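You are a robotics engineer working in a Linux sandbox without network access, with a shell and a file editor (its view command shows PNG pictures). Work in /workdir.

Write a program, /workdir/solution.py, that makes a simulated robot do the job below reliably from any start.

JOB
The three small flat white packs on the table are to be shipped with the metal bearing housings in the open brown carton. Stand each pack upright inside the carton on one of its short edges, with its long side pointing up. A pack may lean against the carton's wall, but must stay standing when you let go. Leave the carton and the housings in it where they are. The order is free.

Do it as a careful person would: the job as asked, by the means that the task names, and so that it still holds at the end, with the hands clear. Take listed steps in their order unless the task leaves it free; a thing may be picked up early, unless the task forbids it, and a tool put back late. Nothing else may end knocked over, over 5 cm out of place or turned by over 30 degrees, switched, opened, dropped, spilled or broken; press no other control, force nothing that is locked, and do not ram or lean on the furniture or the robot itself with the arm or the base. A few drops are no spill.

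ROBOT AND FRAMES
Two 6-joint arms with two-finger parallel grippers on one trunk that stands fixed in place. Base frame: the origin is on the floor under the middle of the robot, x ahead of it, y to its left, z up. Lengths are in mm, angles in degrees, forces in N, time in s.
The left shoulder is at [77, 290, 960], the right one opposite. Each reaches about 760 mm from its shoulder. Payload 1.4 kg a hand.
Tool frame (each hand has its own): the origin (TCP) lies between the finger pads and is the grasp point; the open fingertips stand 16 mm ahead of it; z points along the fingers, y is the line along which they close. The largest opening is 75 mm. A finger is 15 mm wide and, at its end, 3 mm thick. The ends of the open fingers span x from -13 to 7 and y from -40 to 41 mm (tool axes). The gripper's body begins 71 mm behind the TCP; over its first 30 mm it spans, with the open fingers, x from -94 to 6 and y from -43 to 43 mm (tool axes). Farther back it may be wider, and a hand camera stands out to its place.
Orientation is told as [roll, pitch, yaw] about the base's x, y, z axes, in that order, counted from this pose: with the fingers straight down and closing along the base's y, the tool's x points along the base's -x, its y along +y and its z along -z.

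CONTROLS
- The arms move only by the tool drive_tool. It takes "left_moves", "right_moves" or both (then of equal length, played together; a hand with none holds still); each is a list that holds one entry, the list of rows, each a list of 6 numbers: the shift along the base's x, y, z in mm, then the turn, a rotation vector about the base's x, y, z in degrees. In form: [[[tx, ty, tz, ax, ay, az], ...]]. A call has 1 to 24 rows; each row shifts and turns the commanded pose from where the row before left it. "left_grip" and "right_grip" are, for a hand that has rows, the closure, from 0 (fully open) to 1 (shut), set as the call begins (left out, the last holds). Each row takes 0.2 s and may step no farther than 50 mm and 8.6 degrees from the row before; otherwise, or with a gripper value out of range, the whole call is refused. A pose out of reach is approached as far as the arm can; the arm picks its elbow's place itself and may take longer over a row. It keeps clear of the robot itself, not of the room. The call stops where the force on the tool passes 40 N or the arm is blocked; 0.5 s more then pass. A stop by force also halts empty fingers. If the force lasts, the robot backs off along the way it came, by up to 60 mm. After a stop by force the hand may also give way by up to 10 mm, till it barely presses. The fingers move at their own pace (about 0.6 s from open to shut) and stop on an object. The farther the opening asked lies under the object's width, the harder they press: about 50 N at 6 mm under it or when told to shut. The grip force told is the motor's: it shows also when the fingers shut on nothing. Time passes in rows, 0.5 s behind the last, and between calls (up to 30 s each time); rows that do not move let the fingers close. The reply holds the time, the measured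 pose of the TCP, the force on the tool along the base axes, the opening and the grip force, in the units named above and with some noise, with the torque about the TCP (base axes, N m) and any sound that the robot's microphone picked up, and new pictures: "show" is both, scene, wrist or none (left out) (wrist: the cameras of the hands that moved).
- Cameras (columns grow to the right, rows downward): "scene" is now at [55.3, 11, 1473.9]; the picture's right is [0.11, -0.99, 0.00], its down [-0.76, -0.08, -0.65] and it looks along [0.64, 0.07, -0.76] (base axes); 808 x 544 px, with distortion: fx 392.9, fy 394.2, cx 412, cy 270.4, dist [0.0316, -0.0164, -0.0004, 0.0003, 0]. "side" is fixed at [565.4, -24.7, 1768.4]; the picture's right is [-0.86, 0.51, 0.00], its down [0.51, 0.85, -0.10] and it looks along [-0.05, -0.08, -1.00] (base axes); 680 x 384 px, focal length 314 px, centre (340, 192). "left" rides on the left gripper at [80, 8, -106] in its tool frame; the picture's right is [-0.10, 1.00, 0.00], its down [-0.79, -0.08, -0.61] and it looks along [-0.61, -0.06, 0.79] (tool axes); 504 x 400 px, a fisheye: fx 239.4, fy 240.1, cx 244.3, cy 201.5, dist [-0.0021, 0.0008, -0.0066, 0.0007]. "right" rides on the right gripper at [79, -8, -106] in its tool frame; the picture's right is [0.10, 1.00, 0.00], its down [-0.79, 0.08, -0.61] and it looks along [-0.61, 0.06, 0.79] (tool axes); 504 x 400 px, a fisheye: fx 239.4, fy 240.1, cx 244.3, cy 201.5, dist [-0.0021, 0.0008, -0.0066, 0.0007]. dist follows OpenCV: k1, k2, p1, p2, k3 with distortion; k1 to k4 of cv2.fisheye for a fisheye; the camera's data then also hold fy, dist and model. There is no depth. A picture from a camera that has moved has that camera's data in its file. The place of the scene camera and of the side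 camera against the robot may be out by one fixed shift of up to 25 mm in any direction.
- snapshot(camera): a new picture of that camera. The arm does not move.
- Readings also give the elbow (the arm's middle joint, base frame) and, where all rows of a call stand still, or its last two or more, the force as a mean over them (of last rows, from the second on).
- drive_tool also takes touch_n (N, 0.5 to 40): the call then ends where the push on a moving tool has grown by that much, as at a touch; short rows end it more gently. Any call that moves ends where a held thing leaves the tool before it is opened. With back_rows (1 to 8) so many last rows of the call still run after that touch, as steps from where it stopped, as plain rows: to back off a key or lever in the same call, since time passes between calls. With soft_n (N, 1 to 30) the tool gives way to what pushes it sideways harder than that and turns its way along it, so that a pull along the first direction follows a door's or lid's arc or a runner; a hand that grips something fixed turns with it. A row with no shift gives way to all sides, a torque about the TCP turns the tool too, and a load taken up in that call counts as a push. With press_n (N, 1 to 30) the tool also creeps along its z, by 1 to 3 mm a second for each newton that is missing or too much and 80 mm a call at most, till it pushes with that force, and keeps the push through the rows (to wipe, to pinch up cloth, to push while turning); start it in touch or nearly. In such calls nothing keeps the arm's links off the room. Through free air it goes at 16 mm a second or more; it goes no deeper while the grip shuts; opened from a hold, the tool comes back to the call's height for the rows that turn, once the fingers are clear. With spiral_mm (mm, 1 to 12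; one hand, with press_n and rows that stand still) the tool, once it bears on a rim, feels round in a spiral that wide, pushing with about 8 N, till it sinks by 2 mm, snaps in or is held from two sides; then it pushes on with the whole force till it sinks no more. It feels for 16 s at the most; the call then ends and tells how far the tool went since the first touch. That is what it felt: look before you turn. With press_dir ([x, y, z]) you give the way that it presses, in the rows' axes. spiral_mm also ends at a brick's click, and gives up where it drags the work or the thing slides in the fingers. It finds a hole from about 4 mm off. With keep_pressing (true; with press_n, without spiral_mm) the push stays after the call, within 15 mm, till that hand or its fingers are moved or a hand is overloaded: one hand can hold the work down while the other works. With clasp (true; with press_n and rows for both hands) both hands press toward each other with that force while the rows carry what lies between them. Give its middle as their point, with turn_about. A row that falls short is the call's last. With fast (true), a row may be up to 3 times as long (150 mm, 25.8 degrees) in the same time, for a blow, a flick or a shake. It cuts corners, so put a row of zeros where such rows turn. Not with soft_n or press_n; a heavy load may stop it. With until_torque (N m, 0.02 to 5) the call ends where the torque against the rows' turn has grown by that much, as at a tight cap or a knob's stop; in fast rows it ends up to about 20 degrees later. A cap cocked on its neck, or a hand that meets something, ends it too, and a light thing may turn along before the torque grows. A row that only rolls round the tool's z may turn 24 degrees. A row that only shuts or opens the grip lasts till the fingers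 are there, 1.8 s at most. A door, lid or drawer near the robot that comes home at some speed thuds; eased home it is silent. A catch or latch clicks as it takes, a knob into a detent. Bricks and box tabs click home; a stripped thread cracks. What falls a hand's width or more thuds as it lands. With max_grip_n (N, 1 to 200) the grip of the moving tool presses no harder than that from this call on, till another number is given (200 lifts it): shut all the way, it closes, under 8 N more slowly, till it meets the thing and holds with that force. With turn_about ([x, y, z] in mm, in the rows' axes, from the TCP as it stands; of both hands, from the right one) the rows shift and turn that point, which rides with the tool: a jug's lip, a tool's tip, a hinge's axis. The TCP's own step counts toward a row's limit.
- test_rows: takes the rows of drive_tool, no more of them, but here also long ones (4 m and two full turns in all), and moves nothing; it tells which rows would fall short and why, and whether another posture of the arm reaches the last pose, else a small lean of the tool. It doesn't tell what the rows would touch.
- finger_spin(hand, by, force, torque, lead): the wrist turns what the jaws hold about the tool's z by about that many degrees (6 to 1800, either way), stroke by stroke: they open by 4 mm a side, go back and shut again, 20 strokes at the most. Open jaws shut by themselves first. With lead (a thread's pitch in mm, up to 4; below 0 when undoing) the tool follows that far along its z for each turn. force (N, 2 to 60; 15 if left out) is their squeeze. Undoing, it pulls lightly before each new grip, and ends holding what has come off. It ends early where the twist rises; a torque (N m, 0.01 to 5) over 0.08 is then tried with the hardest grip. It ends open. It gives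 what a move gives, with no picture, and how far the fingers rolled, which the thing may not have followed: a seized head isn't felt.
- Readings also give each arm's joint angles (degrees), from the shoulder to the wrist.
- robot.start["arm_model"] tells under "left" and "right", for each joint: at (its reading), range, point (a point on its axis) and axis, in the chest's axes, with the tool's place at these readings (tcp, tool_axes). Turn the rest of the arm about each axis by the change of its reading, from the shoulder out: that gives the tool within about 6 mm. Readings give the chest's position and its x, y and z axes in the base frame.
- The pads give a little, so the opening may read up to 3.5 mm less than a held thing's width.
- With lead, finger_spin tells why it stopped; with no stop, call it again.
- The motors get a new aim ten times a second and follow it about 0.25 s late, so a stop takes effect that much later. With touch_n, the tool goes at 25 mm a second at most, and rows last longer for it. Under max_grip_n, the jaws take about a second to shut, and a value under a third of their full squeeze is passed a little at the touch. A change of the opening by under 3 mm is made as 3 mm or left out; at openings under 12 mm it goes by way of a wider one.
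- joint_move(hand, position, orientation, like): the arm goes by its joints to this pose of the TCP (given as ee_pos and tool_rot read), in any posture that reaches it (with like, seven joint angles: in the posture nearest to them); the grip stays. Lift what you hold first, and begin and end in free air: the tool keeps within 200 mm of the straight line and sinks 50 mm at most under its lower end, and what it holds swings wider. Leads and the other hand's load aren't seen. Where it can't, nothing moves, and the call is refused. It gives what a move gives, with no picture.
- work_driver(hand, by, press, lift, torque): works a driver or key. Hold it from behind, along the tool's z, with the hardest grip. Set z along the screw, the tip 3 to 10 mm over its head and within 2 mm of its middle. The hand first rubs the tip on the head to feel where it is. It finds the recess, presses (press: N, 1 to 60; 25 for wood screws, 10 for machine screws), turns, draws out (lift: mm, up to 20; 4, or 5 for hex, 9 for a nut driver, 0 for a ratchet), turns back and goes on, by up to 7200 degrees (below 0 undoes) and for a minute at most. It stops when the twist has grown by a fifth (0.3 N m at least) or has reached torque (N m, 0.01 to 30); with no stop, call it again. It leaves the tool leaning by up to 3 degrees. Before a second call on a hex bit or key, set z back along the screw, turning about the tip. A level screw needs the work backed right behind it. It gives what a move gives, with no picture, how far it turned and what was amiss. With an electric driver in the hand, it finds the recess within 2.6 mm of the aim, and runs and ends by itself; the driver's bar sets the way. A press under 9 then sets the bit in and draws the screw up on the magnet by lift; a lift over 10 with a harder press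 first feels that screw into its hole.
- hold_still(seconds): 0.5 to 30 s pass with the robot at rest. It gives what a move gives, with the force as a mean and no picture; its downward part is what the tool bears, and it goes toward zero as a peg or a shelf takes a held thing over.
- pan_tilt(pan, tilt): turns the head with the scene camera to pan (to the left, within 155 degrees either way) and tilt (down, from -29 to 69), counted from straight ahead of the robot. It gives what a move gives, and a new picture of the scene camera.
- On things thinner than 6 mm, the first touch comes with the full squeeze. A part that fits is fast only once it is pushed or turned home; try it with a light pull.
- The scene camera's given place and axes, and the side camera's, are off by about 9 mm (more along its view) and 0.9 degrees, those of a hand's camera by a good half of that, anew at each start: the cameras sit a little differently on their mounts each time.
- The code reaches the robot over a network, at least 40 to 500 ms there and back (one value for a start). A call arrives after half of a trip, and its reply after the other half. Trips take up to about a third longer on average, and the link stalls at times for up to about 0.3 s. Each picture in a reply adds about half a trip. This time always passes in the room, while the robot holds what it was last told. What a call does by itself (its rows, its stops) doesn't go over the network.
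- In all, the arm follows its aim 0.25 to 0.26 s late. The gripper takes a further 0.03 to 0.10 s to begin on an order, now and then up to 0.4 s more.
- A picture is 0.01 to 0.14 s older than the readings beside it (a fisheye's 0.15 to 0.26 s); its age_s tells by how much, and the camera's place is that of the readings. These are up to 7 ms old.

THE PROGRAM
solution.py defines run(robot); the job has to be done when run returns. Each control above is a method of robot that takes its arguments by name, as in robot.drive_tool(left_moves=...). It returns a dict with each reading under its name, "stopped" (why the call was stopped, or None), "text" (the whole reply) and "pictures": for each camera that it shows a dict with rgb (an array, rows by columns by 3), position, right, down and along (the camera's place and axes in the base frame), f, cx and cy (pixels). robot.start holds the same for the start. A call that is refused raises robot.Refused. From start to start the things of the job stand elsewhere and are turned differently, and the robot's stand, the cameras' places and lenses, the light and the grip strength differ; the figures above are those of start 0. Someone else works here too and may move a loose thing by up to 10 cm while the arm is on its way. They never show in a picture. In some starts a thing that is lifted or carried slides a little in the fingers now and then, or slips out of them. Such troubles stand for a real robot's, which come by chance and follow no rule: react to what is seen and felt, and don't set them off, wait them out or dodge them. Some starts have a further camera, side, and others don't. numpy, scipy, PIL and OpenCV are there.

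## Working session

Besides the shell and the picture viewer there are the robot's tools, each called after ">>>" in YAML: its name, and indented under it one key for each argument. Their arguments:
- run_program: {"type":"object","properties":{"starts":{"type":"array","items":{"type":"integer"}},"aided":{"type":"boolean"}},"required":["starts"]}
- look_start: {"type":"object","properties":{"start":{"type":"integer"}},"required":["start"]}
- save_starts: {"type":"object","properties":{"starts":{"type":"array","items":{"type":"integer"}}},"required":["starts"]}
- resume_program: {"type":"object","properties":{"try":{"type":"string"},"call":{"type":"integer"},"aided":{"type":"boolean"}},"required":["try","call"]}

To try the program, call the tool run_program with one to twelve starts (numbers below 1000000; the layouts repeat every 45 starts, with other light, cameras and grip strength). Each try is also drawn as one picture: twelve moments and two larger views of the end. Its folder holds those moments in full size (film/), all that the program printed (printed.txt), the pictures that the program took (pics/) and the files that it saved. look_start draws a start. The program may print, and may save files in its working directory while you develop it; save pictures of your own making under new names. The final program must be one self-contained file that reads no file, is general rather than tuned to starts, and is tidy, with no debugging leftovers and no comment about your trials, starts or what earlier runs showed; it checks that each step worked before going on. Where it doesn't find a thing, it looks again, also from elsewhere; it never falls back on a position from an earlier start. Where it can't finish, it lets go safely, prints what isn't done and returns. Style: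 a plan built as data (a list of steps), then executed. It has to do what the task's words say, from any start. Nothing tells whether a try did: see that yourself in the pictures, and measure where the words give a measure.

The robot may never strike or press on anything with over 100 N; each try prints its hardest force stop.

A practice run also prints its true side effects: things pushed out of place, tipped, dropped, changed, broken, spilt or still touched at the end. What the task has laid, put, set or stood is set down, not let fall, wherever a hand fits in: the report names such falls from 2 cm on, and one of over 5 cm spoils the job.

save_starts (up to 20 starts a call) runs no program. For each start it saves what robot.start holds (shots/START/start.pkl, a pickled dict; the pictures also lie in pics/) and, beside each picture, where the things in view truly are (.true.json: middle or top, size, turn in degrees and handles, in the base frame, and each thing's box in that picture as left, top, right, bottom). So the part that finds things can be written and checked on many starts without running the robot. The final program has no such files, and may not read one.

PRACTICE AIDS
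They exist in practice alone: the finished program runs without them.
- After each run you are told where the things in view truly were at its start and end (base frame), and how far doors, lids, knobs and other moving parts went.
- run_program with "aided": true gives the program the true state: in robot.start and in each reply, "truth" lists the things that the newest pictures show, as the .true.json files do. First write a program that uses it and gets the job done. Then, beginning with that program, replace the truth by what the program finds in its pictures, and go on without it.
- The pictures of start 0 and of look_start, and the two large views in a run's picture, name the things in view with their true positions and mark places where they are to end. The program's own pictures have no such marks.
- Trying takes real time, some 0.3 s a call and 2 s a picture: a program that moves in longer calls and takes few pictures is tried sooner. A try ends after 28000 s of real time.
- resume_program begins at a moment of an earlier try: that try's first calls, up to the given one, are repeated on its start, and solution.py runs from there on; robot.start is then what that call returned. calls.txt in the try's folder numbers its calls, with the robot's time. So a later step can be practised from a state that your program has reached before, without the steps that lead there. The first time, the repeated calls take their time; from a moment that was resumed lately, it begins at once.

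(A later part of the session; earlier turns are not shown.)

```bash
cd /workdir && cat lib/c_* lib/d_* lib/e_*
```

```text
# ----------------------------------------------------------------------------- finding the things


def finger_points(opening, side):
    """Corners of one finger in the tool's frame."""
    corners = [(7, 0, 16), (7, 3, 16), (-8, 0, 16), (-8, 3, 16), (7, 0, -64), (7, 25, -47), (7, 25, -64),
               (-62, 0, -36), (-93, 0, -47), (-93, 25, -47), (-93, 25, -64), (-93, 0, -64)]
    return (np.array(corners, float) + opening / 2 * Y) * [1, side, 1]


def filled(points, steps=5):
    """The points with further ones between them, so that a lens bends their hull."""
    share = np.linspace(0, 1, steps)[:, None, None, None]
    return (points[:, None] * share + points[None] * (1 - share)).reshape(-1, 3)


def box_corners(half):
    return np.array(list(itertools.product((-1, 1), repeat=3))) * half


def hide_gripper(view, tool, opening):
    for side in (1, -1):
        view.hide(carry(tool, filled(finger_points(opening, side))))
    view.hide(carry(tool, filled(box_corners([50, 55, 35]) + [-44, 0, -81])))


def carton_middle(carton):
    return carton @ shift(CARTON[2] / 2 * Z)


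def carton_outline(view, carton, spacing):
    return box_outline(CARTON / 2, place(inv(carton_middle(carton)) @ view.pose), spacing)


def search_carton(view, near, radius, yaws, step=7.0):
    """The pose within `radius` of `near` at which the carton's outline fits the picture best."""
    grid = np.arange(-radius, radius + 1, step)
    moves = np.array([(x, y, 0) for x in grid for y in grid if math.hypot(x, y) <= radius])
    best = (-np.inf, None)
    for yaw in yaws:
        guess = on_table(*near[:2], yaw)
        points, _, outward = carton_outline(view, guess, 14.0)
        at = carry(carton_middle(guess), points)[None] + moves[:, None]
        across = step * outward @ guess[:3, :3].T
        inside, outside = view.project(at - across), view.project(at + across)
        usable = sample(view.clear, inside, cv2.INTER_NEAREST) * sample(view.clear, outside, cv2.INTER_NEAREST)
        contrast = np.clip(sample(view.brown, inside) - sample(view.brown, outside), -20, 20)
        score = (contrast * usable).sum(1) / np.maximum(usable.sum(1), 0.6 * len(points))
        if score.max() > best[0]:
            best = (score.max(), shift(moves[score.argmax()]) @ guess)
    return best


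def find_fingertip(view, behind, tool, opening, side):
    """A fingertip's place in the tool's frame and the pixel at which it shows, or None.

    `behind` is the same view with the fingers out of the way."""
    wedge = (np.array([(7, 0, 16), (7, 2.5, 16), (-8, 0, 16), (-30, 0, -6), (7, 10, -12)]) + opening / 2 * Y)
    wedge[:, 1] *= side
    at = view.project(carry(tool, wedge))
    size, search = 23, 24
    column, row = np.round(at[0]).astype(int) - [size // 2, size // 3]
    shape = np.zeros((8 * size, 8 * size), np.float32)
    cv2.fillConvexPoly(shape, cv2.convexHull(np.round((at - [column, row] + 0.5) * 8).astype(np.int32)), 1.0)
    shape = cv2.GaussianBlur(cv2.resize(shape, (size, size), interpolation=cv2.INTER_AREA), (0, 0), 1.0)
    window = np.s_[row - search:row + search + size, column - search:column + search + size]
    cover = np.clip(3.0 * (behind.white[window] - view.white[window]) / (behind.white[window] + 15), 0, 1)
    match = cv2.resize(cv2.matchTemplate(cover, shape, cv2.TM_CCOEFF_NORMED), None, fx=5, fy=5,
                       interpolation=cv2.INTER_CUBIC)
    _, quality, _, best = cv2.minMaxLoc(match)
    return (wedge[0], at[0] + (np.array(best) - 2) / 5 - search) if quality > 0.75 else None


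def find_cards(view):
    """Poses of the packs that lie flat in a picture, the likeliest first."""
    found = []
    for level in range(235, 55, -12):
        bright = ((view.white > level) & (view.clear > 0)).astype(np.uint8)
        for contour in cv2.findContours(bright, cv2.RETR_LIST, cv2.CHAIN_APPROX_NONE)[0]:
            if not 80 < cv2.contourArea(contour) < 40000 or view.rays(contour[::8, 0])[:, 2].max() > -0.15:
                continue
            rim = view.on_level(contour[:, 0], TABLE + PACK[2])[:, :2].astype(np.float32)
            middle, sides, yaw = cv2.minAreaRect(rim)
            error = max(*abs(np.sort(sides) / PACK[1::-1] - 1), 1 - cv2.contourArea(rim) / max(np.prod(sides), 1))
            if error < 0.24:
                found.append((error, on_table(*middle, yaw + 90 * (sides[0] < sides[1]), PACK[2] / 2)))
    cards = []
    for _, card in sorted(found, key=lambda f: f[0]):
        if all(distance(card, other) > 35 for other in cards):
            cards.append(card)
    return cards



def blobs(mask, least):
    """The outlines of a mask's patches, the largest first."""
    mask = cv2.morphologyEx(mask.astype(np.uint8), cv2.MORPH_CLOSE, np.ones((5, 5), np.uint8))
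    contours = cv2.findContours(mask, cv2.RETR_EXTERNAL, cv2.CHAIN_APPROX_NONE)[0]
    return [c[:, 0] for c in sorted(contours, key=cv2.contourArea, reverse=True) if cv2.contourArea(c) > least]


def within_reach(point):
    return point[0] > 120 and math.hypot(*point[:2]) < 950


def find_carton(view):
    """The carton's pose, from the brown patch that its outline fits best, or None."""
    red, green, blue = np.moveaxis(cv2.GaussianBlur(view.rgb, (0, 0), 1.2), -1, 0)
    brown = (red > 1.15 * green + 2) & (green > 1.2 * blue + 1) & (red < 3 * green)
    middles = [view.on_level(cv2.minAreaRect(blob)[0], TABLE + CARTON[2] / 2) for blob in blobs(brown, 200)]
    found = [search_carton(view, middle, 84, np.arange(0, 180, 6)) for middle in middles[:4] if within_reach(middle)]
    score, carton = max(found, key=lambda f: f[0], default=(0, None))
    return carton if score > 5 else None


def find_rolls(view):
    """Places and radii of the yellow rolls of tape."""
    red, green, blue = np.moveaxis(view.rgb, -1, 0)
    yellow = (np.minimum(red, green) - blue > 35) & (green > 2 * blue) & (red < 1.5 * green) & (view.clear > 0)
    circles = [cv2.minAreaRect(view.on_level(blob, TABLE + 30)[:, :2].astype(np.float32)) for blob in blobs(yellow, 150)]
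    return [(middle, np.clip(min(sides) / 2, 48, 70)) for middle, sides, _ in circles
            if within_reach(middle) and max(sides) > 70]


def find_housings(view, carton):
    """Middles of the housings about their common one, which is the carton's; none unless all of them show."""
    half = (CARTON[:2] / 2 - WALL).astype(int)
    points = vector(*np.mgrid[-half[0]:half[0] + 1, -half[1]:half[1] + 1], PLATE)
    light = np.log(sample(cv2.GaussianBlur(view.rgb.mean(2), (0, 0), 0.7), view.project(carry(carton, points))) + 5)
    shown = shows(view, view.pose, carton, carry(carton, points.reshape(-1, 3))).reshape(light.shape)
    x, y = abs(np.mgrid[-30:31, -25:26]) - HOUSING[:2, None, None] / 2
    inner, outer = [((low < np.maximum(x, y)) & (np.maximum(x, y) <= high)) * 1.0 for low, high in ((-5, -1), (0, 4))]

    def ring_sum(image, ring):
        return cv2.filter2D(image * 1.0, -1, ring, borderType=cv2.BORDER_CONSTANT) / ring.sum()

    seen = [ring_sum(shown, ring) for ring in (inner, outer)]
    score = ring_sum(light * shown, inner) / (seen[0] + 1e-6) - ring_sum(light * shown, outer) / (seen[1] + 1e-6)
    score *= np.minimum(*seen) > 0.7
    peaks = (score > 0.3) & (score >= cv2.dilate(score, np.ones((71, 61), np.uint8)))
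    middles = points[peaks][:, :2]
    return middles - middles.mean(0) if len(middles) == HOUSINGS else []


def shows(view, cameras, carton, points):
    """Which points show from each camera pose: clear of the gripper, and not behind the carton's walls."""
    pixels = view.pixels(carry(inv(cameras), points))
    points, eye = carry(inv(carton), points), place(inv(carton) @ cameras)[..., None, :]
    at_rim = points + (eye - points) * (CARTON[2] - points[:, 2:]) / (eye[..., 2:] - points[:, 2:])
    inside = [(abs(p[..., :2]) < CARTON[:2] / 2 - WALL + 0.5).all(-1) for p in (points, at_rim)]
    return (sample(view.clear, pixels, cv2.INTER_NEAREST) > 0) & (inside[0] == inside[1])


class Table:
    """The table top: what lies between the things on it, and the even patch of that tint around them."""

    def __init__(self, view, things):
        self.outline = np.zeros((0, 2), np.float32)
        self.include(things)
        points = vector(*np.mgrid[100:950:5, -850:750:5], TABLE)
        pixels = view.project(points)
        soft = np.log(cv2.GaussianBlur(view.rgb, (0, 0), 0.8) + 10)
        light, tint = sample(soft[..., 1], pixels), sample(soft[..., 1] - soft[..., 2], pixels)
        even = cv2.morphologyEx(light, cv2.MORPH_GRADIENT, np.ones((3, 3), np.uint8)) < 0.11
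        even &= sample(view.clear, pixels, cv2.INTER_NEAREST) > 0
        near = even & (self.margin(shift(points)) > 0)
        tint = cv2.blur(tint, (3, 3))
        even &= abs(tint - np.median(tint[near] if near.any() else 0)) < 0.04
        patches = cv2.connectedComponents(cv2.erode(even.astype(np.uint8), np.ones((3, 3), np.uint8)))[1]
        touching = np.nonzero(np.bincount(patches[near], minlength=1)[1:] > 25)[0] + 1
        self.include(points[np.isin(patches, touching)])

    def include(self, points):
        """Adds points that are known to be on the table, and all between them."""
        self.outline = cv2.convexHull(np.vstack([self.outline, np.asarray(points)[:, :2]]).astype(np.float32))[:, 0]

    def press_face(self, things):
        """The foot of the press's front, with x pointing into the press; None if the table's edges are unclear."""
        sides = np.roll(self.outline, -1, 0) - self.outline
        yaws = np.degrees(np.arctan2(sides[:, 1], sides[:, 0]))
        agreeing = (abs((yaws[:, None] - yaws + 45) % 90 - 45) < 4) * np.linalg.norm(sides, axis=1)
        best, faces = agreeing[agreeing.sum(1).argmax()], []
        for yaw in yaws[best.argmax()] % 90 + np.array([-90, 0]):
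            corners = carry(inv(on_table(0, 0, yaw)), vector(*self.outline.T, TABLE))
            face = on_table(0, 0, yaw) @ shift((corners[:, 0].min() + PRESS_BACK) * X)
            if best.sum() > 800 and carry(inv(face), things)[:, 0].max() < 35:
                faces.append((np.ptp(corners[:, 1]) - 2 * abs(yaw), face))
        return max(faces, key=lambda f: f[0], default=(0, None))[1]

    def margin(self, poses):
        """How far places lie within the table's edge."""
        inward = unit(np.roll(self.outline, -1, 0) - self.outline)[:, ::-1] * [-1, 1]
        return ((place(poses)[..., None, :2] - self.outline) * inward).sum(-1).min(-1)

# ----------------------------------------------------------------------------- what is known, and how well

WOBBLE = np.array([1.5, 1.5, 1.5, 0.3, 0.3, 0.3])
MID_POSTURE = np.array([25.0, 35.0, 70.0, 40.0, 90.0, 0.0])


class Belief:
    """A Kalman filter over the errors of both arms and their cameras and the places of things on the table."""

    def __init__(self):
        self.mean, self.cover, self.slots = np.zeros(0), np.zeros((0, 0)), {}

    def start(self, name, value, spread):
        if name not in self.slots:
            self.slots[name] = len(self.mean) + np.arange(len(spread))
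            self.mean, self.cover = np.pad(self.mean, (0, len(spread))), np.pad(self.cover, (0, len(spread)))
        self.fade(name, 0.0, spread)
        self.mean[self.slots[name]] = value

    def fade(self, name, keep, spread):
        i = self.slots[name]
        self.mean[i] *= keep
        self.cover[i] *= keep
        self.cover[:, i] *= keep
        self.cover[i, i] += (1 - keep ** 2) * np.square(spread)

    def loosen(self, name, spread):
        self.cover[self.slots[name], self.slots[name]] += np.square(spread)

    def of(self, name, state=None):
        return (self.mean if state is None else state)[self.slots[name]]

    def among(self, names):
        return np.concatenate([self.slots[name] for name in names])

    def doubt(self, pose_of, names):
        """A pose that follows from the state, with its covariance."""
        pose = pose_of(self.mean)
        slope = with_slope(lambda state: step_between(pose, pose_of(state)), self.mean, self.among(names))[1]
        return pose, slope @ self.cover @ slope.T

    def observe(self, miss, names, limit=np.inf):
        """Takes in residuals of unit noise, unless they would strain the state by more than `limit`."""
        state, firmness = self.mean, inv(self.cover)
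        for _ in range(3):
            r, slope = with_slope(miss, state, self.among(names))
            cover = inv(firmness + slope.T @ slope)
            state = state - cover @ (slope.T @ r + firmness @ (state - self.mean))
        if (state - self.mean) @ firmness @ (state - self.mean) > limit:
            return False
        self.mean, self.cover = state, (cover + cover.T) / 2
        return True



# ----------------------------------------------------------------------------- the arms and the head

STICTION = np.array([0.24, 0.5, 0.36, 0.34, 0.36, 0.3])   # degrees by which a joint stays behind its command


class Trouble(Exception):
    """A step did not go as it should."""


def row_share(step):
    """How many full rows a step takes."""
    return max(np.linalg.norm(step[:3]) / 48, np.linalg.norm(step[3:]) / 8.3)


class Arm:
    """Moves one hand. Poses are true ones, save for `read` and `aim`, which are in the motors' terms."""

    def __init__(self, robot, hand, belief):
        self.robot, self.hand, self.belief = robot, hand, belief
        self.take(robot.start)
        self.aim = self.read
        self.held = None                 # the held pack's pose in the tool's frame
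        self.squeeze = 200.0             # the hardest that the fingers may press
        self.way_out = []                # poses that lead back into free air
        self.setbacks = []               # tool poses at which a step has failed
        self.oriented = self.knows_tips = False
        self.view = View(robot.start["pictures"][hand])
        self.lens = inv(self.read) @ self.view.pose
        self.errors = [(hand, name) for name in ("offsets", "gains", "wobble", "mount")]
        for name, spread in zip(self.errors, ([2.5] * 6, [0.015] * 6, WOBBLE, [4, 4, 8, 0.5, 0.5, 0.5])):
            belief.start(name, 0.0, spread)

    def take(self, reply):
        self.read = shift(reply[self.hand + "_ee_pos"])
        self.read[:3, :3] = Rotation.from_euler("xyz", reply[self.hand + "_tool_rot"], degrees=True).as_matrix()
        self.read = self.read @ DOWN
        self.opening = reply[self.hand + "_gripper_width"]
        self.force = np.array(reply[self.hand + "_contact_force"])
        self.reply = reply

    def fail(self, how, pose=None):
        """Notes the pose as one to keep away from, and ends the step."""
        self.setbacks.append(self.tool() if pose is None else pose)
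        raise Trouble(f"the {self.hand} hand {how}")

    def angles(self, pose):
        return joints(self.hand, pose)

    def joint_errors(self, q, state=None):
        offsets, gains = (self.belief.of(name, state) for name in self.errors[:2])
        return offsets + gains * (q - MID_POSTURE)

    def reach(self, poses):
        """By how many degrees the joints stay within their limits."""
        q = self.angles(poses)
        q = q - self.joint_errors(q) * (q[..., 2:3] > FOREARM_BEND + 1)
        return np.minimum(q - LIMITS[0], LIMITS[1] - q).min(-1)

    def tool(self, state=None):
        """Where the tool truly is."""
        q = self.angles(self.read)
        told, true = tool_pose(self.hand, [q, q + self.joint_errors(q, state)])
        return stepped(true @ inv(told) @ self.read, self.belief.of(self.errors[2], state))

    def mount(self, state=None):
        """The camera's pose in the tool's frame."""
        return self.lens @ stepped(np.eye(4), self.belief.of(self.errors[3], state))

    def camera(self, state=None):
        return self.tool(state) @ self.mount(state)

    def angles_for(self, pose):
        """The joints' readings at which the tool is truly at a pose."""
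        q = self.angles(stepped(pose, -self.belief.of(self.errors[2])))
        return q - self.joint_errors(q - self.joint_errors(q))

    def drive(self, aims, pace=1.0, rest=1, grip=None):
        """Leads the commanded pose through `aims`."""
        rows = []
        for aim in aims:
            step = step_between(self.aim, aim)
            count = max(1, math.ceil(row_share(step) / pace))
            rows += [(step / count).tolist()] * count
            self.aim = aim
        rows += [[0.0] * 6] * rest
        options = {"max_grip_n": self.squeeze} | ({} if grip is None else {self.hand + "_grip": grip})
        for i in range(0, len(rows), 24):
            before = self.read
            try:
                reply = self.robot.drive_tool(**{self.hand + "_moves": [rows[i:i + 24]]}, **options)
            except self.robot.Refused as refusal:
                self.anchor()
                self.fail(f"was refused a move: {refusal}")
            self.take(reply)
            self.belief.fade(self.errors[2], math.exp(-row_share(step_between(before, self.read)) / 5), WOBBLE)
            cut_short = reply["stopped"] or "out of reach" in reply["text"]
            slipped = self.held is not None and ("left the tool" in reply["text"] or self.opening < PACK[1] - 8)
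            if cut_short or slipped:
                self.anchor()
            if slipped:
                self.held = None
                raise Trouble("the pack slipped out of the fingers")
            if reply["stopped"]:
                self.fail(f"was stopped: {reply['stopped']}")
            if cut_short:
                return

    def anchor(self):
        """Sets the commanded pose to the present one."""
        self.aim = self.read
        position, orientation, like = (self.reply[self.hand + key] for key in ("_ee_pos", "_tool_rot", "_joint angles"))
        with contextlib.suppress(self.robot.Refused):
            self.take(self.robot.joint_move(hand=self.hand, position=position, orientation=orientation, like=like))

    def glide(self, *poses, pace=0.5):
        """Goes straight through the poses, with each joint's command leading it by what it sticks."""
        q = self.angles(self.read)
        lead, aims = self.angles(self.aim) - q, []
        for goal in map(self.angles_for, poses):
            way = np.sign(goal - q) * (abs(goal - q) > 0.04)
            lead = np.where(way == 0, lead, way * np.clip(way * lead, STICTION, 3 * STICTION))
            aims.append(tool_pose(self.hand, goal + lead))
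            q = goal
        self.drive(aims, pace)

    def swing(self, *poses):
        """Goes through the poses with all joints turning evenly in between."""
        aims, last, pace = [], self.aim, 1.0 if self.held is None else 0.7
        for goal in map(self.angles_for, poses):
            start = self.angles(last)
            way = tool_pose(self.hand, np.linspace(start, goal + STICTION * np.sign(goal - start), 120))
            for pose, following in zip(way[:-1], way[1:]):
                if row_share(step_between(last, following)) > 0.98 * pace:
                    aims.append(pose)
                    last = pose
            last = way[-1]
            aims += [last, last]
        self.drive(aims, rest=0)

    def settle(self, pose, within=1.3, tries=3):
        """Corrects the tool's pose, and tells how far off it stays."""
        for _ in range(tries):
            step = step_between(self.tool(), pose)
            if max(np.linalg.norm(step[:3]), np.linalg.norm(step[3:])) < within:
                break
            self.glide(stepped(self.tool(), 0.85 * step))
        return distance(self.tool(), pose)

    def open_to(self, opening):
        self.held, self.squeeze = None, 200.0
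        if abs(opening - self.opening) > 2:
            self.drive([], rest=4, grip=1 - opening / 75)

    def look(self):
        self.view = View(self.robot.snapshot(camera=self.hand)["pictures"][self.hand])
        self.view.pose = self.camera()
        hide_gripper(self.view, self.tool(), self.opening)
        return self.view


class Head:
    """The scene camera, with the error of its given pose."""

    def __init__(self, robot, belief):
        self.robot, self.belief, self.errors, self.held = robot, belief, ["head"], None
        belief.start("head", 0.0, [15.0] * 3 + [0.8] * 3)
        self.told = View(robot.start["pictures"]["scene"]).pose

    def camera(self, state=None):
        return stepped(self.told, self.belief.of("head", state))

    def look(self, pan=None, tilt=None):
        reply = self.robot.snapshot(camera="scene") if pan is None else self.robot.pan_tilt(pan=pan, tilt=tilt)
        view = View(reply["pictures"]["scene"])
        self.told = view.pose
        view.pose = self.camera()
        return view
```

```bash
cd /workdir && cat lib/f_* lib/g_*
```

```text
# ----------------------------------------------------------------------------- measuring with a hand's camera


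def carton_pose(belief, state=None):
    return on_table(*belief.of("carton", state))


def pack_pose(belief, state=None):
    return on_table(*belief.of("pack", state), PACK[2] / 2)


def measure(arm, view, name, body_of, layers, edges, starts, least):
    """Fits a body's edges from each start, and takes the best fit into the belief if it is good enough."""
    def seen(state):
        return inv(arm.camera(state)) @ body_of(state)

    names = arm.errors + [name]
    doubt = arm.belief.doubt(seen, names)[1] + np.diag(np.square([0.5] * 3 + [0.1] * 3))
    fit = max((fit_edges(view, layers, edges, inv(view.pose) @ start, doubt, reaches) for start, reaches in starts),
              key=lambda fit: fit.share)
    taken = fit.share >= least and arm.belief.observe(lambda state: fit.miss(seen(state)), names, 100)
    view.pose = arm.camera()
    return fit.share if taken else 0.0


def search(score_of, *grids):
    """The best values on a grid, refined on a finer one about them, and their score."""
    best = None
    for _ in range(2):
        values = np.array(np.meshgrid(*grids)).reshape(len(grids), -1)
        scores = score_of(*values)
        best = values[:, scores.argmax()]
        grids = [value + (grid[1] - grid[0]) * np.linspace(-2, 2, 5) / 3 for value, grid in zip(best, grids)]
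    return best, scores.max()


def see_carton(arm, view, radius=0.0):
    """Measures the carton's outline, after a search of the given radius for it."""
    if arm.held is not None:
        view.hide(carry(arm.tool() @ arm.held, box_corners(PACK / 2)))
    carton = carton_pose(arm.belief)
    starts = [(carton_middle(carton), (6, 4, 3))]
    if radius:
        yaws = heading(carton) + np.linspace(-1, 1, 9) * radius / 4
        carton = search_carton(view, place(carton), radius, yaws)[1]
        starts = [(carton_middle(carton), reaches) for reaches in ((14, 10, 6, 4, 3), (7, 7, 5, 4, 3))]
    return measure(arm, view, "carton", lambda state: carton_middle(carton_pose(arm.belief, state)),
                   view.carton_layers, carton_outline(view, carton, 5.0), starts, 0.7 if radius else 0.6)


def see_fingertips(arm):
    """Learns where the camera sits against the fingertips, from a picture with them shut and one with them open."""
    arm.open_to(15)
    behind = arm.look()
    arm.open_to(75)
    view = arm.look()
    found = [find_fingertip(view, behind, arm.tool(), arm.opening, side) for side in (1, -1)]
    if any(tip is None for tip in found):
        return False
    tips, pixels = map(np.array, zip(*found))
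    return arm.belief.observe(lambda state: (view.pixels(carry(inv(arm.mount(state)), tips)) - pixels).ravel() / 0.8,
                              arm.errors[3:], 25)


def see_pack(arm, view, radius):
    """Measures the pack that is being worked on; it may have moved by up to `radius`, and be partly hidden."""
    def score_of(x, y, yaw):
        return edge_contrast(view, pack @ shift(vector(x, y, 0)) @ turn(Z, yaw), card_edges(8.0), 4.0)

    belief = arm.belief
    pack = pack_pose(belief)
    cards = [card for card in find_cards(view) if distance(card, pack) < radius]
    if not cards:
        grid = np.arange(-1, 1.01, 1 / 12) * min(radius, 48)
        (x, y, yaw), score = search(score_of, grid, grid, range(-12, 13, 4))
        cards = [pack @ shift([x, y, 0]) @ turn(Z, yaw)] if score > 0.45 else [pack]
    card = min(cards, key=lambda card: distance(card, pack))
    yaw = heading(pack) + (heading(card) - heading(pack) + 90) % 180 - 90
    if distance(card, pack) > 5 or abs(yaw - heading(pack)) > 6:
        belief.start("pack", [*place(card)[:2], yaw], [20, 20, 10])
    belief.loosen("pack", [0.7, 0.7, 0.7])
    return measure(arm, view, "pack", lambda state: pack_pose(belief, state), view.card_layers, card_edges(),
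                   [(pack_pose(belief), (7, 5, 3, 3))], 0.55)


PAD = shift(10 * Z)                      # where the pads pinch the pack, in the tool's frame
PINCH = np.array([-23.0, 0.0, 3.0])      # and in the pack's own frame, in which x runs on to its foot
HEEL, TOE = shift([35, 0, -8]), shift([35, 0, 8])


def held_at(swing, slide=(0, 0, 0)):
    """A held pack's pose in the tool's frame, with its foot swung that far off the tool's z, away from the camera."""
    return PAD @ turn(Y, -90 - swing) @ shift(slide - PINCH)


def swing_of(held):
    return math.degrees(math.atan2(-held[0, 0], held[2, 0]))


def swung(held, degrees):
    """A held pack's pose in the tool's frame after it has turned between the pads, toward the camera."""
    return PAD @ turn(Y, degrees) @ inv(PAD) @ held


def brass_match(view, packs):
    """How well, from -1 to 1, the picture's yellow matches the two brass parts in a pack's blister."""
    soft = np.log(cv2.GaussianBlur(view.rgb, (0, 0), 0.7) + 8)
    x, y = np.mgrid[-31:32:2, -12:13:4].reshape(2, -1)
    want = np.clip(1.15 - np.hypot((abs(x) - 13.5) / 10, y / 7.8), 0, 0.3)
    seen = sample(soft[..., :2].mean(2) - soft[..., 2], view.project(carry(packs, vector(x, y, -2))))
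    return unit(seen - seen.mean(-1, keepdims=True)) @ unit(want - want.mean())


def see_held(arm, view):
    """The pose in the tool's frame of a pack that hangs with its blister toward the camera, or None."""
    def score_of(swing, along, aside, across):
        packs = arm.tool() @ held_at(swing, vector(along, aside, across))
        surprise = ((swing - swing_of(arm.held)) / 200) ** 2 + (across / 8) ** 2
        return brass_match(view, packs) + 0.25 * edge_contrast(view, packs, edges) - surprise

    edges = card_edges(5.0)
    edges = edges[:, edges[2, :, 0] >= 0]
    (swing, *slide), score = search(score_of, range(-46, 25, 3), range(-9, 21, 2), (-3, 0, 3), (-1.5, 0, 1.5))
    return held_at(swing, slide) if score > 0.6 else None


def wall_frame(carton, wall, along):
    """A place at the inner foot of one of the four walls; x points into the carton."""
    depth = np.where(wall % 2, CARTON[1], CARTON[0]) / 2 - WALL
    return carton @ turn(Z, 90 * wall) @ shift(vector(-depth, along, FLOOR - TABLE))


def standing_pose(carton, slot, out=4.0):
    """A pack on its short edge, with its top that far off a wall. Its foot is in the narrow gap along the wall."""
    foot = np.minimum(out, 4.0)
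    lean = np.degrees(np.arcsin((out - foot) / PACK[0]))
    return wall_frame(carton, slot.wall, slot.along) @ shift(vector(foot + PACK[2], 0, 0)) @ turn(Y, 90 + lean) @ inv(TOE)


def see_standing(view, carton, slot):
    """How far along the wall a pack stands from its slot and how far its top is off the wall, or None."""
    def score_of(aside, out, twist):
        packs = standing_pose(carton, slot, out) @ turn(X, twist) @ shift(vector(0, aside, 0))
        return edge_contrast(view, packs, edges)

    edges = box_outline(PACK / 2, place(inv(standing_pose(carton, slot, 12)) @ view.pose), 3.0)
    edges = edges[:, edges[0, :, 0] < -10]
    (aside, out, _), score = search(score_of, range(-26, 27, 2), range(-6, 45, 2), (-6, 0, 6))
    return (aside, out) if score > 0.8 else None


# ----------------------------------------------------------------------------- room for the hand

Block = collections.namedtuple("Block", "pose half rounding shell", defaults=(0.0, 0.0))


@functools.lru_cache
def hand_spheres(opening):
    """Centres and radii of spheres that cover the edges of the fingers, the gripper, its camera and the wrist."""
    corners = finger_points(opening, 1)
    edges = {(0, 4): 17, (1, 5): 14, (2, 7): 6, (3, 9): 9, (7, 8): 3, (9, 10): 2, (5, 9): 7, (6, 10): 7, (1, 3): 2}
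    finger = np.concatenate([np.linspace(corners[a], corners[b], count) for (a, b), count in edges.items()])
    parts = [(finger, 0), (finger * [1, -1, 1], 0), (np.linspace((-94, -43, -64), (-94, 43, -64), 5), 0),
             (np.array(list(itertools.product((-94, -44, 6), (-43, 0, 43), (-76, -101)))), 0),
             (np.linspace((-44, 0, -100), (-44, 0, -170), 4), 35), (np.linspace((0, 0, -116), (70, 0, -116), 5), 12),
             (np.array([(84, -6, -115), (84, 6, -115)]), 16), (np.array([(-44, 0, -205), (-44, 0, -240)]), 42)]
    return np.concatenate([p for p, _ in parts]), np.concatenate([np.full(len(p), float(r)) for p, r in parts])


def gap(poses, points, block):
    """Distance from a block of points that ride on the poses. A block may be rounded, or a shell with no top."""
    x, y, z = np.moveaxis(abs(carry(inv(block.pose) @ poses, points)) - block.half, -1, 0)
    flat = np.hypot(np.maximum(x, 0), np.maximum(y, 0)) + np.minimum(np.maximum(x, y), 0) - block.rounding
    if block.shell:
        flat = abs(flat + block.shell / 2) - block.shell / 2
    return np.hypot(np.maximum(flat, 0), np.maximum(z, 0)) + np.minimum(np.maximum(flat, z), 0)


def room(tools, opening, blocks):
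    """The least distance between the hand and the blocks, for each tool pose."""
    centres, radii = hand_spheres(round(opening))
    return np.min([(gap(tools, centres, block) - radii).min(-1) for block in blocks], axis=0)


PACK_POINTS = np.array(list(itertools.product(np.linspace(-1, 1, 7), (-1, 0, 1), (-1, 1)))) * PACK / 2


def pack_room(packs, blocks):
    return np.min([gap(packs, PACK_POINTS, block).min(-1) for block in blocks], axis=0)


def pack_block(pack):
    return Block(pack, PACK / 2)


def carton_block(carton, shell=0.0):
    return Block(carton_middle(carton), CARTON / 2, 0.0, shell)


def press_blocks(face):
    """The press's body, and the space under it in which its legs stand."""
    half = np.array([400, 1000, 400])
    return [] if face is None else [Block(face @ shift([back + 400, 0, up + 400]), half)
                                    for back, up in ((0, PRESS_UP), (35, 0))]


TABLE_BLOCK = Block(shift([0, 0, TABLE / 2]), np.array([2000, 2000, TABLE / 2]))
TRUNK = [Block(shift(800 * Z), np.array([170, 560, 72])), Block(shift(1100 * Z), 400 * Z, 60),
         *(Block(shift(shoulder(hand)), 80 * Z, 75) for hand in SIDE)]


class Choices(types.SimpleNamespace):
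    """Candidates for a move: one array for each of its measures."""

    def __getitem__(self, which):
        return Choices(**{name: values[which] for name, values in vars(self).items()})

    def __len__(self):
        return len(next(iter(vars(self).values())))

    def times(self, **ranges):
        """Each candidate with every combination of further measures."""
        which, *grids = np.meshgrid(np.arange(len(self)), *ranges.values(), indexing="ij")
        return Choices(**{**vars(self[which.ravel()]), **{name: grid.ravel() for name, grid in zip(ranges, grids)}})

    def cheapest_of(self, group, count=1):
        """The cheapest few in each group."""
        order = np.lexsort((self.cost, group))
        return self[order[np.arange(len(order)) - np.searchsorted(group[order], group[order]) < count]]

    def in_order(self):
        return [types.SimpleNamespace(**vars(self[i])) for i in np.argsort(self.cost)]

    def cheapest(self):
        return self[[self.cost.argmin()]].in_order()[0] if len(self) else None


def choices(**ranges):
    return Choices(cost=np.zeros(1)).times(**ranges)
```

```bash
cd /workdir && cat lib/h_*
```

```text
# ----------------------------------------------------------------------------- choosing the moves

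FINGERTIP = shift([7, 0, 16])
TAKE, LET_GO = 66.0, 59.0                # the openings at which a pack is taken, and let go in the carton
SWAY = 10.0                              # degrees by which a pack leans off the wall while its foot slides down it
OVER_RIM = RIM - FLOOR + 17
LEAST_TILT = 26.0                        # a pack that is gripped with less tilt cannot be turned upright at once
SPOTS = shift([(0, 0, 8), (20, 0, 8), (-20, 0, 8), (0, 12, 8), (0, -12, 8)])   # where a pack may be pressed on
ALL = np.s_[:]


def put(tool, part, target):
    """The tool, shifted so that a part that it carries lies at the target."""
    return shift(place(target) - place(tool @ part)) @ tool


def sift(options, arm, way, *needs):
    """Keeps the options whose way is in reach and meets each need: stages, opening, blocks, least and ample room.

    Ways cost more if they are tight, near the joints' limits, or near poses at which a step has failed."""
    way = np.array(way)
    spare = arm.reach(way).min(0)
    keep, cost = spare > 3.5, options.cost + np.maximum(14 - spare, 0) ** 2 / 16
    for stages, opening, blocks, least, ample in needs:
        clear = room(way[stages][:, keep], opening, blocks).min(0)
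        cost[keep] += 0.7 * np.maximum(ample - clear, 0)
        keep[keep] = clear > least
    near = keep & (way[..., 0, 3].min(0) < 400)
    keep[near] = room(way[:, near], 75, TRUNK).min(0) > 18
    options, way = options[keep], way[:, keep]
    options.cost = cost[keep]
    for pose in arm.setbacks:
        apart = np.maximum(distance(way, pose), distance(way @ arm.lens, pose @ arm.lens)).min(0)
        options.cost = options.cost + 8 * np.maximum(1 - apart / 80, 0)
    return options


def grip_way(pack, o):
    """From hovering to the grip across the pack's width, near one end."""
    tool = pack @ turn(Z, o.end) @ shift(PINCH) @ turn(X, o.lean) @ turn(Y, -o.tilt) @ DOWN @ inv(PAD)
    return [shift(up * Z) @ tool @ shift(-back * Z) for up, back in ((50, 45), (18, 40), (10, 18), (0, 0))]


def grips(options, arm, pack_of, blocks, tilts, leans=(0,)):
    """The options with a grip added. The more the tool is tilted, the less the pack has to swing later."""
    o = options.times(end=(0, 180), tilt=tilts, lean=leans)
    o.cost = o.cost + np.where(o.tilt < LEAST_TILT, 24 - o.tilt / 6, ((44 - o.tilt) / 8) ** 2) + abs(o.lean) / 2
    way = grip_way(pack_of(o), o)
    return sift(o, arm, way + [shift(30 * Z) @ way[-1]], (np.s_[:1], 75, blocks, 12, 18), (np.s_[1:], TAKE, blocks, 5, 13))


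def plan_grip(arm, pack, blocks):
    return grips(choices(), arm, lambda o: pack, blocks, np.arange(0, 49, 4), (-4, 0, 4)).cheapest()


def drag_way(arm, pack, move, o):
    """From hovering to the shut fingers' tips on the pack, along the move and up again."""
    tool = turn(Z, bearing(arm.hand, pack) + o.aside) @ turn(Y, -o.tilt) @ turn(Z, o.roll) @ DOWN
    return [put(tool, FINGERTIP, shift(share * move + up * Z) @ pack @ SPOTS[o.spot])
            for share, up in ((0, 45), (0, 0), (0.25, 0), (0.5, 0), (0.75, 0), (1, 0), (1, 45))]


def presses(arm, pack, blocks):
    """The ways in which an arm can set its fingertips on a pack: on their ends, or on the side of one."""
    o = choices(aside=range(-45, 46, 15), tilt=range(4, 71, 3), roll=range(-105, 106, 15), spot=range(len(SPOTS)))
    o.cost = (o.tilt / 20) ** 2 + abs(o.roll) / 60 + abs(o.aside) / 30 + 3 * (o.spot > 0)
    o = o[(o.tilt < 35) | (abs(o.roll) >= 75)]
    o = sift(o, arm, drag_way(arm, pack, 0 * X, o)[:2], (np.s_[1:], 0, [TABLE_BLOCK], 12.5, 0), (ALL, 0, blocks, 5, 18))
    return o.cheapest_of(o.aside * 100 + o.tilt, 4)


def plan_drag(arm, pressers, pack, blocks, table):
    """A move that draws the pack to where the arm can grip it, and a way for an arm to press on it meanwhile."""
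    def move_of(o):
        return place(turn(Z, o.toward) @ shift(vector(o.length, 0, 0)))

    o = choices(length=np.arange(20, 361, 20), toward=np.arange(0, 360, 15))
    o.cost = 7 + o.length / 30
    sweep = np.array([shift(share * move_of(o)) @ pack for share in np.linspace(0.1, 1, 10)])
    least = min(pack_room(pack, blocks), 14)
    o = o[(pack_room(sweep, blocks).min(0) > least - 1) & (table.margin(sweep[-1]) > min(table.margin(pack), 45) - 1)]
    o = grips(o, arm, lambda o: shift(move_of(o)) @ pack, blocks, (8, 28, 36, 44))
    starts = [(presser, presses(presser, pack, blocks)) for presser in pressers]
    for target in o.cheapest_of(o.length * 360 + o.toward).in_order()[:25]:
        for presser, press in starts:
            press = sift(press, presser, drag_way(presser, pack, move_of(target), press)[2:], (ALL, 0, blocks, 9, 14))
            if len(press):
                return types.SimpleNamespace(cost=target.cost, move=move_of(target), grip=target, arm=presser,
                                             press=press.cheapest())
    return None


def plan_handover(giver, tilt, taker, blocks, table):
    """A place on the table at which one arm can lay a pack down and an arm can grip it well."""
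    def pack_of(o):
        return on_table(o.x, o.y, o.yaw, PACK[2] / 2)

    o = choices(x=np.arange(280, 700, 30), y=np.arange(-600, 601, 30), yaw=np.arange(0, 360, 15))
    o = o[table.margin(pack_of(o)) > 60]
    o = o[pack_room(pack_of(o), blocks) > 25]
    o = sift(o, giver, grip_way(pack_of(o), types.SimpleNamespace(end=0, lean=0, tilt=tilt)), (ALL, 75, blocks, 16, 0))
    o.cost = o.cost + np.maximum(100 - table.margin(pack_of(o)), 0) / 20
    best = grips(o, taker, pack_of, blocks, (28, 36, 44)).cheapest()
    return best and types.SimpleNamespace(cost=best.cost, pack=pack_of(best))


def lay_way(held, pack, tilt):
    """From hovering to laying a held pack at a pose. One that hangs steeply is turned flat about its heel."""
    rest = swing_of(held) + tilt - 90
    tool = pack @ inv(swung(held, rest))
    way = [put(tool, swung(held, share * rest) @ HEEL, pack @ HEEL) for share in (0, 0.33, 0.67, 1)]
    return [shift(35 * Z) @ way[0]] + way


def pivot_way(carton, held, swing, o):
    """Leads the pack's foot against the outside of a wall, till the pack has turned to `swing` between the pads.

    The foot rises a little all the while, so that the wall never pushes along the pack."""
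    frame = wall_frame(carton, o.wall, o.along) @ shift([-WALL, 0, RIM - FLOOR]) @ turn(X, o.tip)
    way = []
    for share, clear, depth in ((0, 28, 20), (0, 10, 42), (0, 0, 42), (0.25, 0, 36), (0.5, 0, 31), (0.75, 0, 27),
                                (1, 0, 25), (1, 14, 20), (1, 22, -20)):
        tilt = (1 - share) * o.tilt + share * (o.extra - swing)
        part = swung(held, share * (swing_of(held) - swing)) @ TOE
        way.append(put(frame @ turn(Y, -tilt) @ DOWN, part, frame @ shift([-clear, 0, -depth])))
    return way


def plan_pivot(arm, carton, held, swing, blocks, table):
    o = choices(wall=range(4), along=np.arange(-72, 73, 24), tip=np.arange(-48, 49, 12), tilt=np.arange(-24, 61, 8),
                extra=(0, 12, 24))
    rise = swing_of(held) + o.tilt
    o.cost = (np.maximum(rise - 40, 0) / 10) ** 2 + (o.tip / 24) ** 2 + o.extra / 10 + abs(o.along) / 72
    o = o[((o.wall % 2 == 1) | (abs(o.along) < 30)) & (rise < 78) & (rise >= o.extra) & (o.extra - swing < 62)]
    o = o[arm.reach(pivot_way(carton, held, swing, o)[-1]) > 3.5]
    way = pivot_way(carton, held, swing, o)
    o.cost = o.cost + abs(arm.angles(way[0])[..., 5]) / 60 + np.clip(80 - table.margin(way[0] @ held), 0, 80) / 16
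    others = blocks + [TABLE_BLOCK]
    o = sift(o, arm, way, (np.s_[::2], 50, [carton_block(carton)], 7, 0), (np.s_[::4], 50, others, 16, 22))
    return o[pack_room(np.array(pivot_way(carton, held, swing, o))[:2] @ held, others).min(0) > 12].cheapest()


def slot_swing(o):
    """The swing at which the pack ends leaning off the wall by `rest` while the tool leans toward it by `lean`."""
    return -o.lean - o.rest


def slot_pose(arm, carton, o, held, off, up, sway=0):
    """The tool, with the pack's heel `off` from the wall and its lowest corner `up` over the floor."""
    up = np.maximum(up, o.drop)
    frame, tip, rise = wall_frame(carton, o.wall, o.along), np.radians(o.tip), up - o.drop
    outward = np.cross(unit(place(frame) - shoulder(arm.hand)), Z)
    tool = turn(outward, o.arch * rise / (OVER_RIM - o.drop)) @ frame @ turn(X, o.tip) @ turn(Y, sway - o.lean) @ DOWN
    side = -PACK[1] / 2 * np.sign(tip) * (1 - np.cos(tip)) - o.slope * rise * np.tan(tip)
    return put(tool, held @ HEEL, frame @ shift(vector(off, side, up + PACK[1] / 2 * abs(np.sin(tip)))))


def slot_way(arm, carton, o, held):
    """Over the rim, down with the foot along the wall into the gap beside the housings, upright, to the floor, out.

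    The way out starts straight up, so that a pack which was held on a corner settles back on its edge."""
    sway = np.maximum(SWAY - o.rest, 0)
    off = np.maximum(5.5 - o.rest / 4 - o.drop / 4, 0)
    stages = ((o.inward, OVER_RIM, sway), (0.7 * o.inward, 100, sway), (0.4 * o.inward, 75, sway), (3, 52, sway),
              (o.drop / 9 - 4, 34, sway), (o.drop / 12 - 3, 9, sway), (off, 9, 0), (off, 0, 0))
    way = [slot_pose(arm, carton, o, held, *stage) for stage in stages]
    frame = wall_frame(carton, o.wall, o.along)
    return way + [frame @ shift(vector(-22 * np.tan(np.radians(o.lean)), o.tip / 4, 22)) @ inv(frame) @ way[-1]]


def walls_of(carton):
    return [Block(carton_middle(carton), CARTON / 2 + [20, 20, 0], 0.0, WALL + 20)]


def find_slots(arm, carton, press):
    """For each place along the walls, the gentlest way for the arm to stand a pack there."""
    def way_of(o):
        return np.array(slot_way(arm, carton, o, held_at(slot_swing(o))))

    walls = walls_of(carton)
    o = choices(wall=range(4), along=np.arange(-72, 73, 6), tip=np.arange(-30, 31, 6), lean=np.arange(-4, 37, 2),
                rest=(3, 7, 11, 16, 21), drop=(0, 9, 16, 26, 35))
    o.cost = (o.tip / 10) ** 2 + ((o.lean - 6) / 12) ** 2 + ((o.rest - 3) / 4) ** 2 + (o.drop / 7) ** 2
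    o.cost = o.cost + (abs(o.tip) > 26) * (4 + o.drop / 2)
    o = o[((o.wall % 2 == 1) | (abs(o.along) < 40)) & (slot_swing(o) < 0)].times(arch=(0,), slope=(0,), inward=(0,))
    o = o[arm.reach(slot_pose(arm, carton, o, held_at(slot_swing(o)), 0, o.drop)) > 3.5]
    o = o.cheapest_of(o.wall * 1000 + o.along, 800)
    o = sift(o, arm, way_of(o)[5:], (np.s_[2:3], LET_GO, walls, 2, 0), (np.s_[:1], 50, walls, 0, 0),
             (np.s_[2:], LET_GO, press + [TABLE_BLOCK], 8, 18))
    o = o.cheapest_of(o.wall * 1000 + o.along, 20).times(arch=(0, 10, 20, 30, 40), slope=(0, 0.5, 1), inward=(14, 28))
    o.cost = o.cost + o.arch / 40 + o.inward / 100
    o = o[arm.reach(way_of(o)).min(0) > 3.5]
    o = o.cheapest_of(o.wall * 1000 + o.along, 60)
    way = way_of(o)
    clear = np.minimum(room(way[:5], 50, walls + press).min(0) + 2, pack_room(way[:3] @ held_at(slot_swing(o)), walls).min(0))
    o.cost = o.cost + np.maximum(10 - clear, 0) / 4 + 3 * np.maximum(4 - clear, 0)
    o = o[clear > 2]
    return o.cheapest_of(o.wall * 1000 + o.along).times(hand=(arm.hand,))


def slot_gap(slots, housings):
    """The width of the free floor along the wall at each slot, as far as the housings have been seen."""
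    width = np.full(len(slots), 20.0)
    frames = inv(wall_frame(np.eye(4), slots.wall, slots.along))
    for x, y in housings:
        corners = carry(frames, box_corners(HOUSING / 2) + [x, y, 0])
        beside = (corners[..., 1].min(-1) < PACK[1] / 2 + 2) & (corners[..., 1].max(-1) > -PACK[1] / 2 - 2)
        width = np.where(beside, np.minimum(width, corners[..., 0].min(-1)), width)
    return width


def slots_fit(arms, carton, slots, packs):
    """Which slots stay open beside each of the standing packs."""
    held = held_at(slot_swing(slots))
    ways = np.array([slot_way(arms[hand], carton, slots, held) for hand in SIDE])
    way = np.where((slots.hand == "left")[:, None, None], *ways)
    carried = np.concatenate([way[[3, 7]] @ held, [standing_pose(carton, slots)]])
    return np.array([(room(way[7], LET_GO, [pack_block(pack)]) > 7) & (room(way[3], 50, [pack_block(pack)]) > 7)
                     & (pack_room(carried, [pack_block(pack)]).min(0) > 8) for pack in packs], bool).reshape(len(packs), len(slots))


def assign(slots, fits, orders):
    """The best of the orders, with a slot for each of its packs.

    An order lists, for each pack, what it costs either hand to get hold of it."""
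    best = (np.inf, None, [])
    for name, costs in orders.items():
        picks = np.ix_(*[np.arange(len(slots))] * len(costs))
        total = sum((slots.cost + (1.2 - 0.1 * n) * np.where(slots.hand == "left", *cost))[i]
                    for n, (cost, i) in enumerate(zip(costs, picks)))
        total = total + sum(300.0 * ~fits[i, j] for i, j in itertools.combinations(picks, 2))
        if total.size and total.min() < best[0]:
            best = (total.min(), name, [slots[[i]].cheapest() for i in np.unravel_index(total.argmin(), total.shape)])
    return best[1:]


def push_way(carton, slot, o):
    """Leads the shut fingers' tips down behind a pack that leans inward, toward the wall, and out again."""
    frame, behind = wall_frame(carton, slot.wall, slot.along), slot.out + PACK[2] + 14
    tool = frame @ turn(X, o.tip) @ turn(Y, -o.lean) @ DOWN
    return [put(tool, FINGERTIP, frame @ shift([off, 0, up])) for off, up in
            ((behind, OVER_RIM + 15), (behind, 85), (behind, 54), (behind - 12, 56), (PACK[2] + 6, 60), (34, 85))]


def plan_push(arm, carton, slot, press):
    o = choices(tip=np.arange(-36, 37, 6), lean=np.arange(-8, 37, 4))
    o.cost = (o.tip / 20) ** 2 + (o.lean / 20) ** 2
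    return sift(o, arm, push_way(carton, slot, o), (ALL, 0, walls_of(carton) + press, 2, 6)).cheapest()


def plan_view(arm, carton, points, blocks, away_from=(), facing=Z):
    """A tool pose well above the things from which the camera sees most of the points, from near."""
    middle = shift([*np.mean(points, axis=0)[:2], TABLE])
    o = choices(out=np.arange(-210, 91, 30), aside=(-100, -50, 0, 50, 100), up=(250, 290, 330, 370),
                tilt=range(0, 49, 12), lean=(-16, 0, 16), roll=(-90, -45, 0, 45, 90))
    frame = middle @ turn(Z, bearing(arm.hand, middle))
    o.tool = put(frame @ turn(Y, -o.tilt) @ turn(X, o.lean) @ turn(Z, o.roll) @ DOWN, arm.mount(),
                 frame @ shift(vector(o.out, o.aside, o.up)))
    o.cost = o.up / 100 + abs(o.roll) / 180 + abs(o.lean) / 32 + np.hypot(o.out, o.aside) / 200
    o = o[o.tool[:, 2, 3] > RIM + 45]
    o = sift(o, arm, [o.tool], (ALL, 75, blocks, 45, 0))
    if arm.held is not None:
        o = o[pack_room(o.tool @ arm.held, blocks) > 35]
    if not len(o):
        raise Trouble(f"the {arm.hand} hand's camera cannot get near enough")
    cameras = o.tool @ arm.mount()
    sight = unit(np.mean(points, axis=0) - place(cameras))
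    o.cost = o.cost - 20 * shows(arm.view, cameras, carton, points).mean(-1) - 10 * np.minimum(-sight @ facing, 0.4)
    o.cost = o.cost + 20 * np.maximum(0.85 - (sight * cameras[:, :3, 2]).sum(-1), 0)
    for pose in away_from:
        o.cost = o.cost + np.maximum(70 - distance(o.tool, pose), 0) / 5
    return o.cheapest().tool


def lifted(arm, pose):
    """Joint angles for a pose and for poses above it, with the arm more or less drawn in."""
    o = choices(up=(0, 22, 50, 90, 140, 200), back=(0, -45, 50, 110))
    poses = shift(carry(turn(Z, bearing(arm.hand, pose)), vector(-o.back, 0, o.up))) @ pose
    return np.vstack([arm.angles(pose), np.clip(arm.angles(poses[1:]), LIMITS[0] + 12, LIMITS[1] - 12)])


def plan_travel(arm, goal, blocks, table):
    """Poses on the way to a goal in free air.

    The arm lifts at either end, as far as it takes to keep well clear, and carries a pack low over the table if it can."""
    def leg(a, b):
        way = tool_pose(arm.hand, np.linspace(a, b, 2 + int(abs(b - a).max() / 2.5)))
        clear = np.minimum(room(way, arm.opening, blocks), room(way, arm.opening, TRUNK) + 6)
        astray = 0
        if arm.held is not None:
            packs = way @ arm.held
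            clear = np.minimum(clear, 1.5 * pack_room(packs, blocks))
            astray = np.mean(3 * (table.margin(packs) < 40) + np.maximum(packs[:, 2, 3] - RIM - 60, 0) / 40)
        tightness = np.maximum(36 - np.minimum(clear[1:], clear[:-1]), 0) ** 3 / 400
        return abs(b - a).max() * (1 + astray + tightness.mean()), clear

    firsts, lasts = lifted(arm, arm.tool()), lifted(arm, goal)
    ups, downs = [leg(firsts[0], q) for q in firsts], [leg(q, lasts[0]) for q in lasts]
    least = min(14, ups[0][1][0] - 3, downs[0][1][0] - 3)
    best = (np.inf, None)
    for i, j in sorted(np.ndindex(len(ups), len(downs)), key=lambda pair: ups[pair[0]][0] + downs[pair[1]][0]):
        if ups[i][0] + downs[j][0] + abs(firsts[i] - lasts[j]).max() < best[0]:
            costs, clear = zip(ups[i], leg(firsts[i], lasts[j]), downs[j])
            if sum(costs) < best[0] and np.concatenate(clear).min() > least:
                best = (sum(costs), [tool_pose(arm.hand, q) for q, n in ((firsts[i], i), (lasts[j], j)) if n])
    if best[1] is None:
        raise Trouble(f"there is no clear way for the {arm.hand} arm")
    return best[1] + [goal]
```

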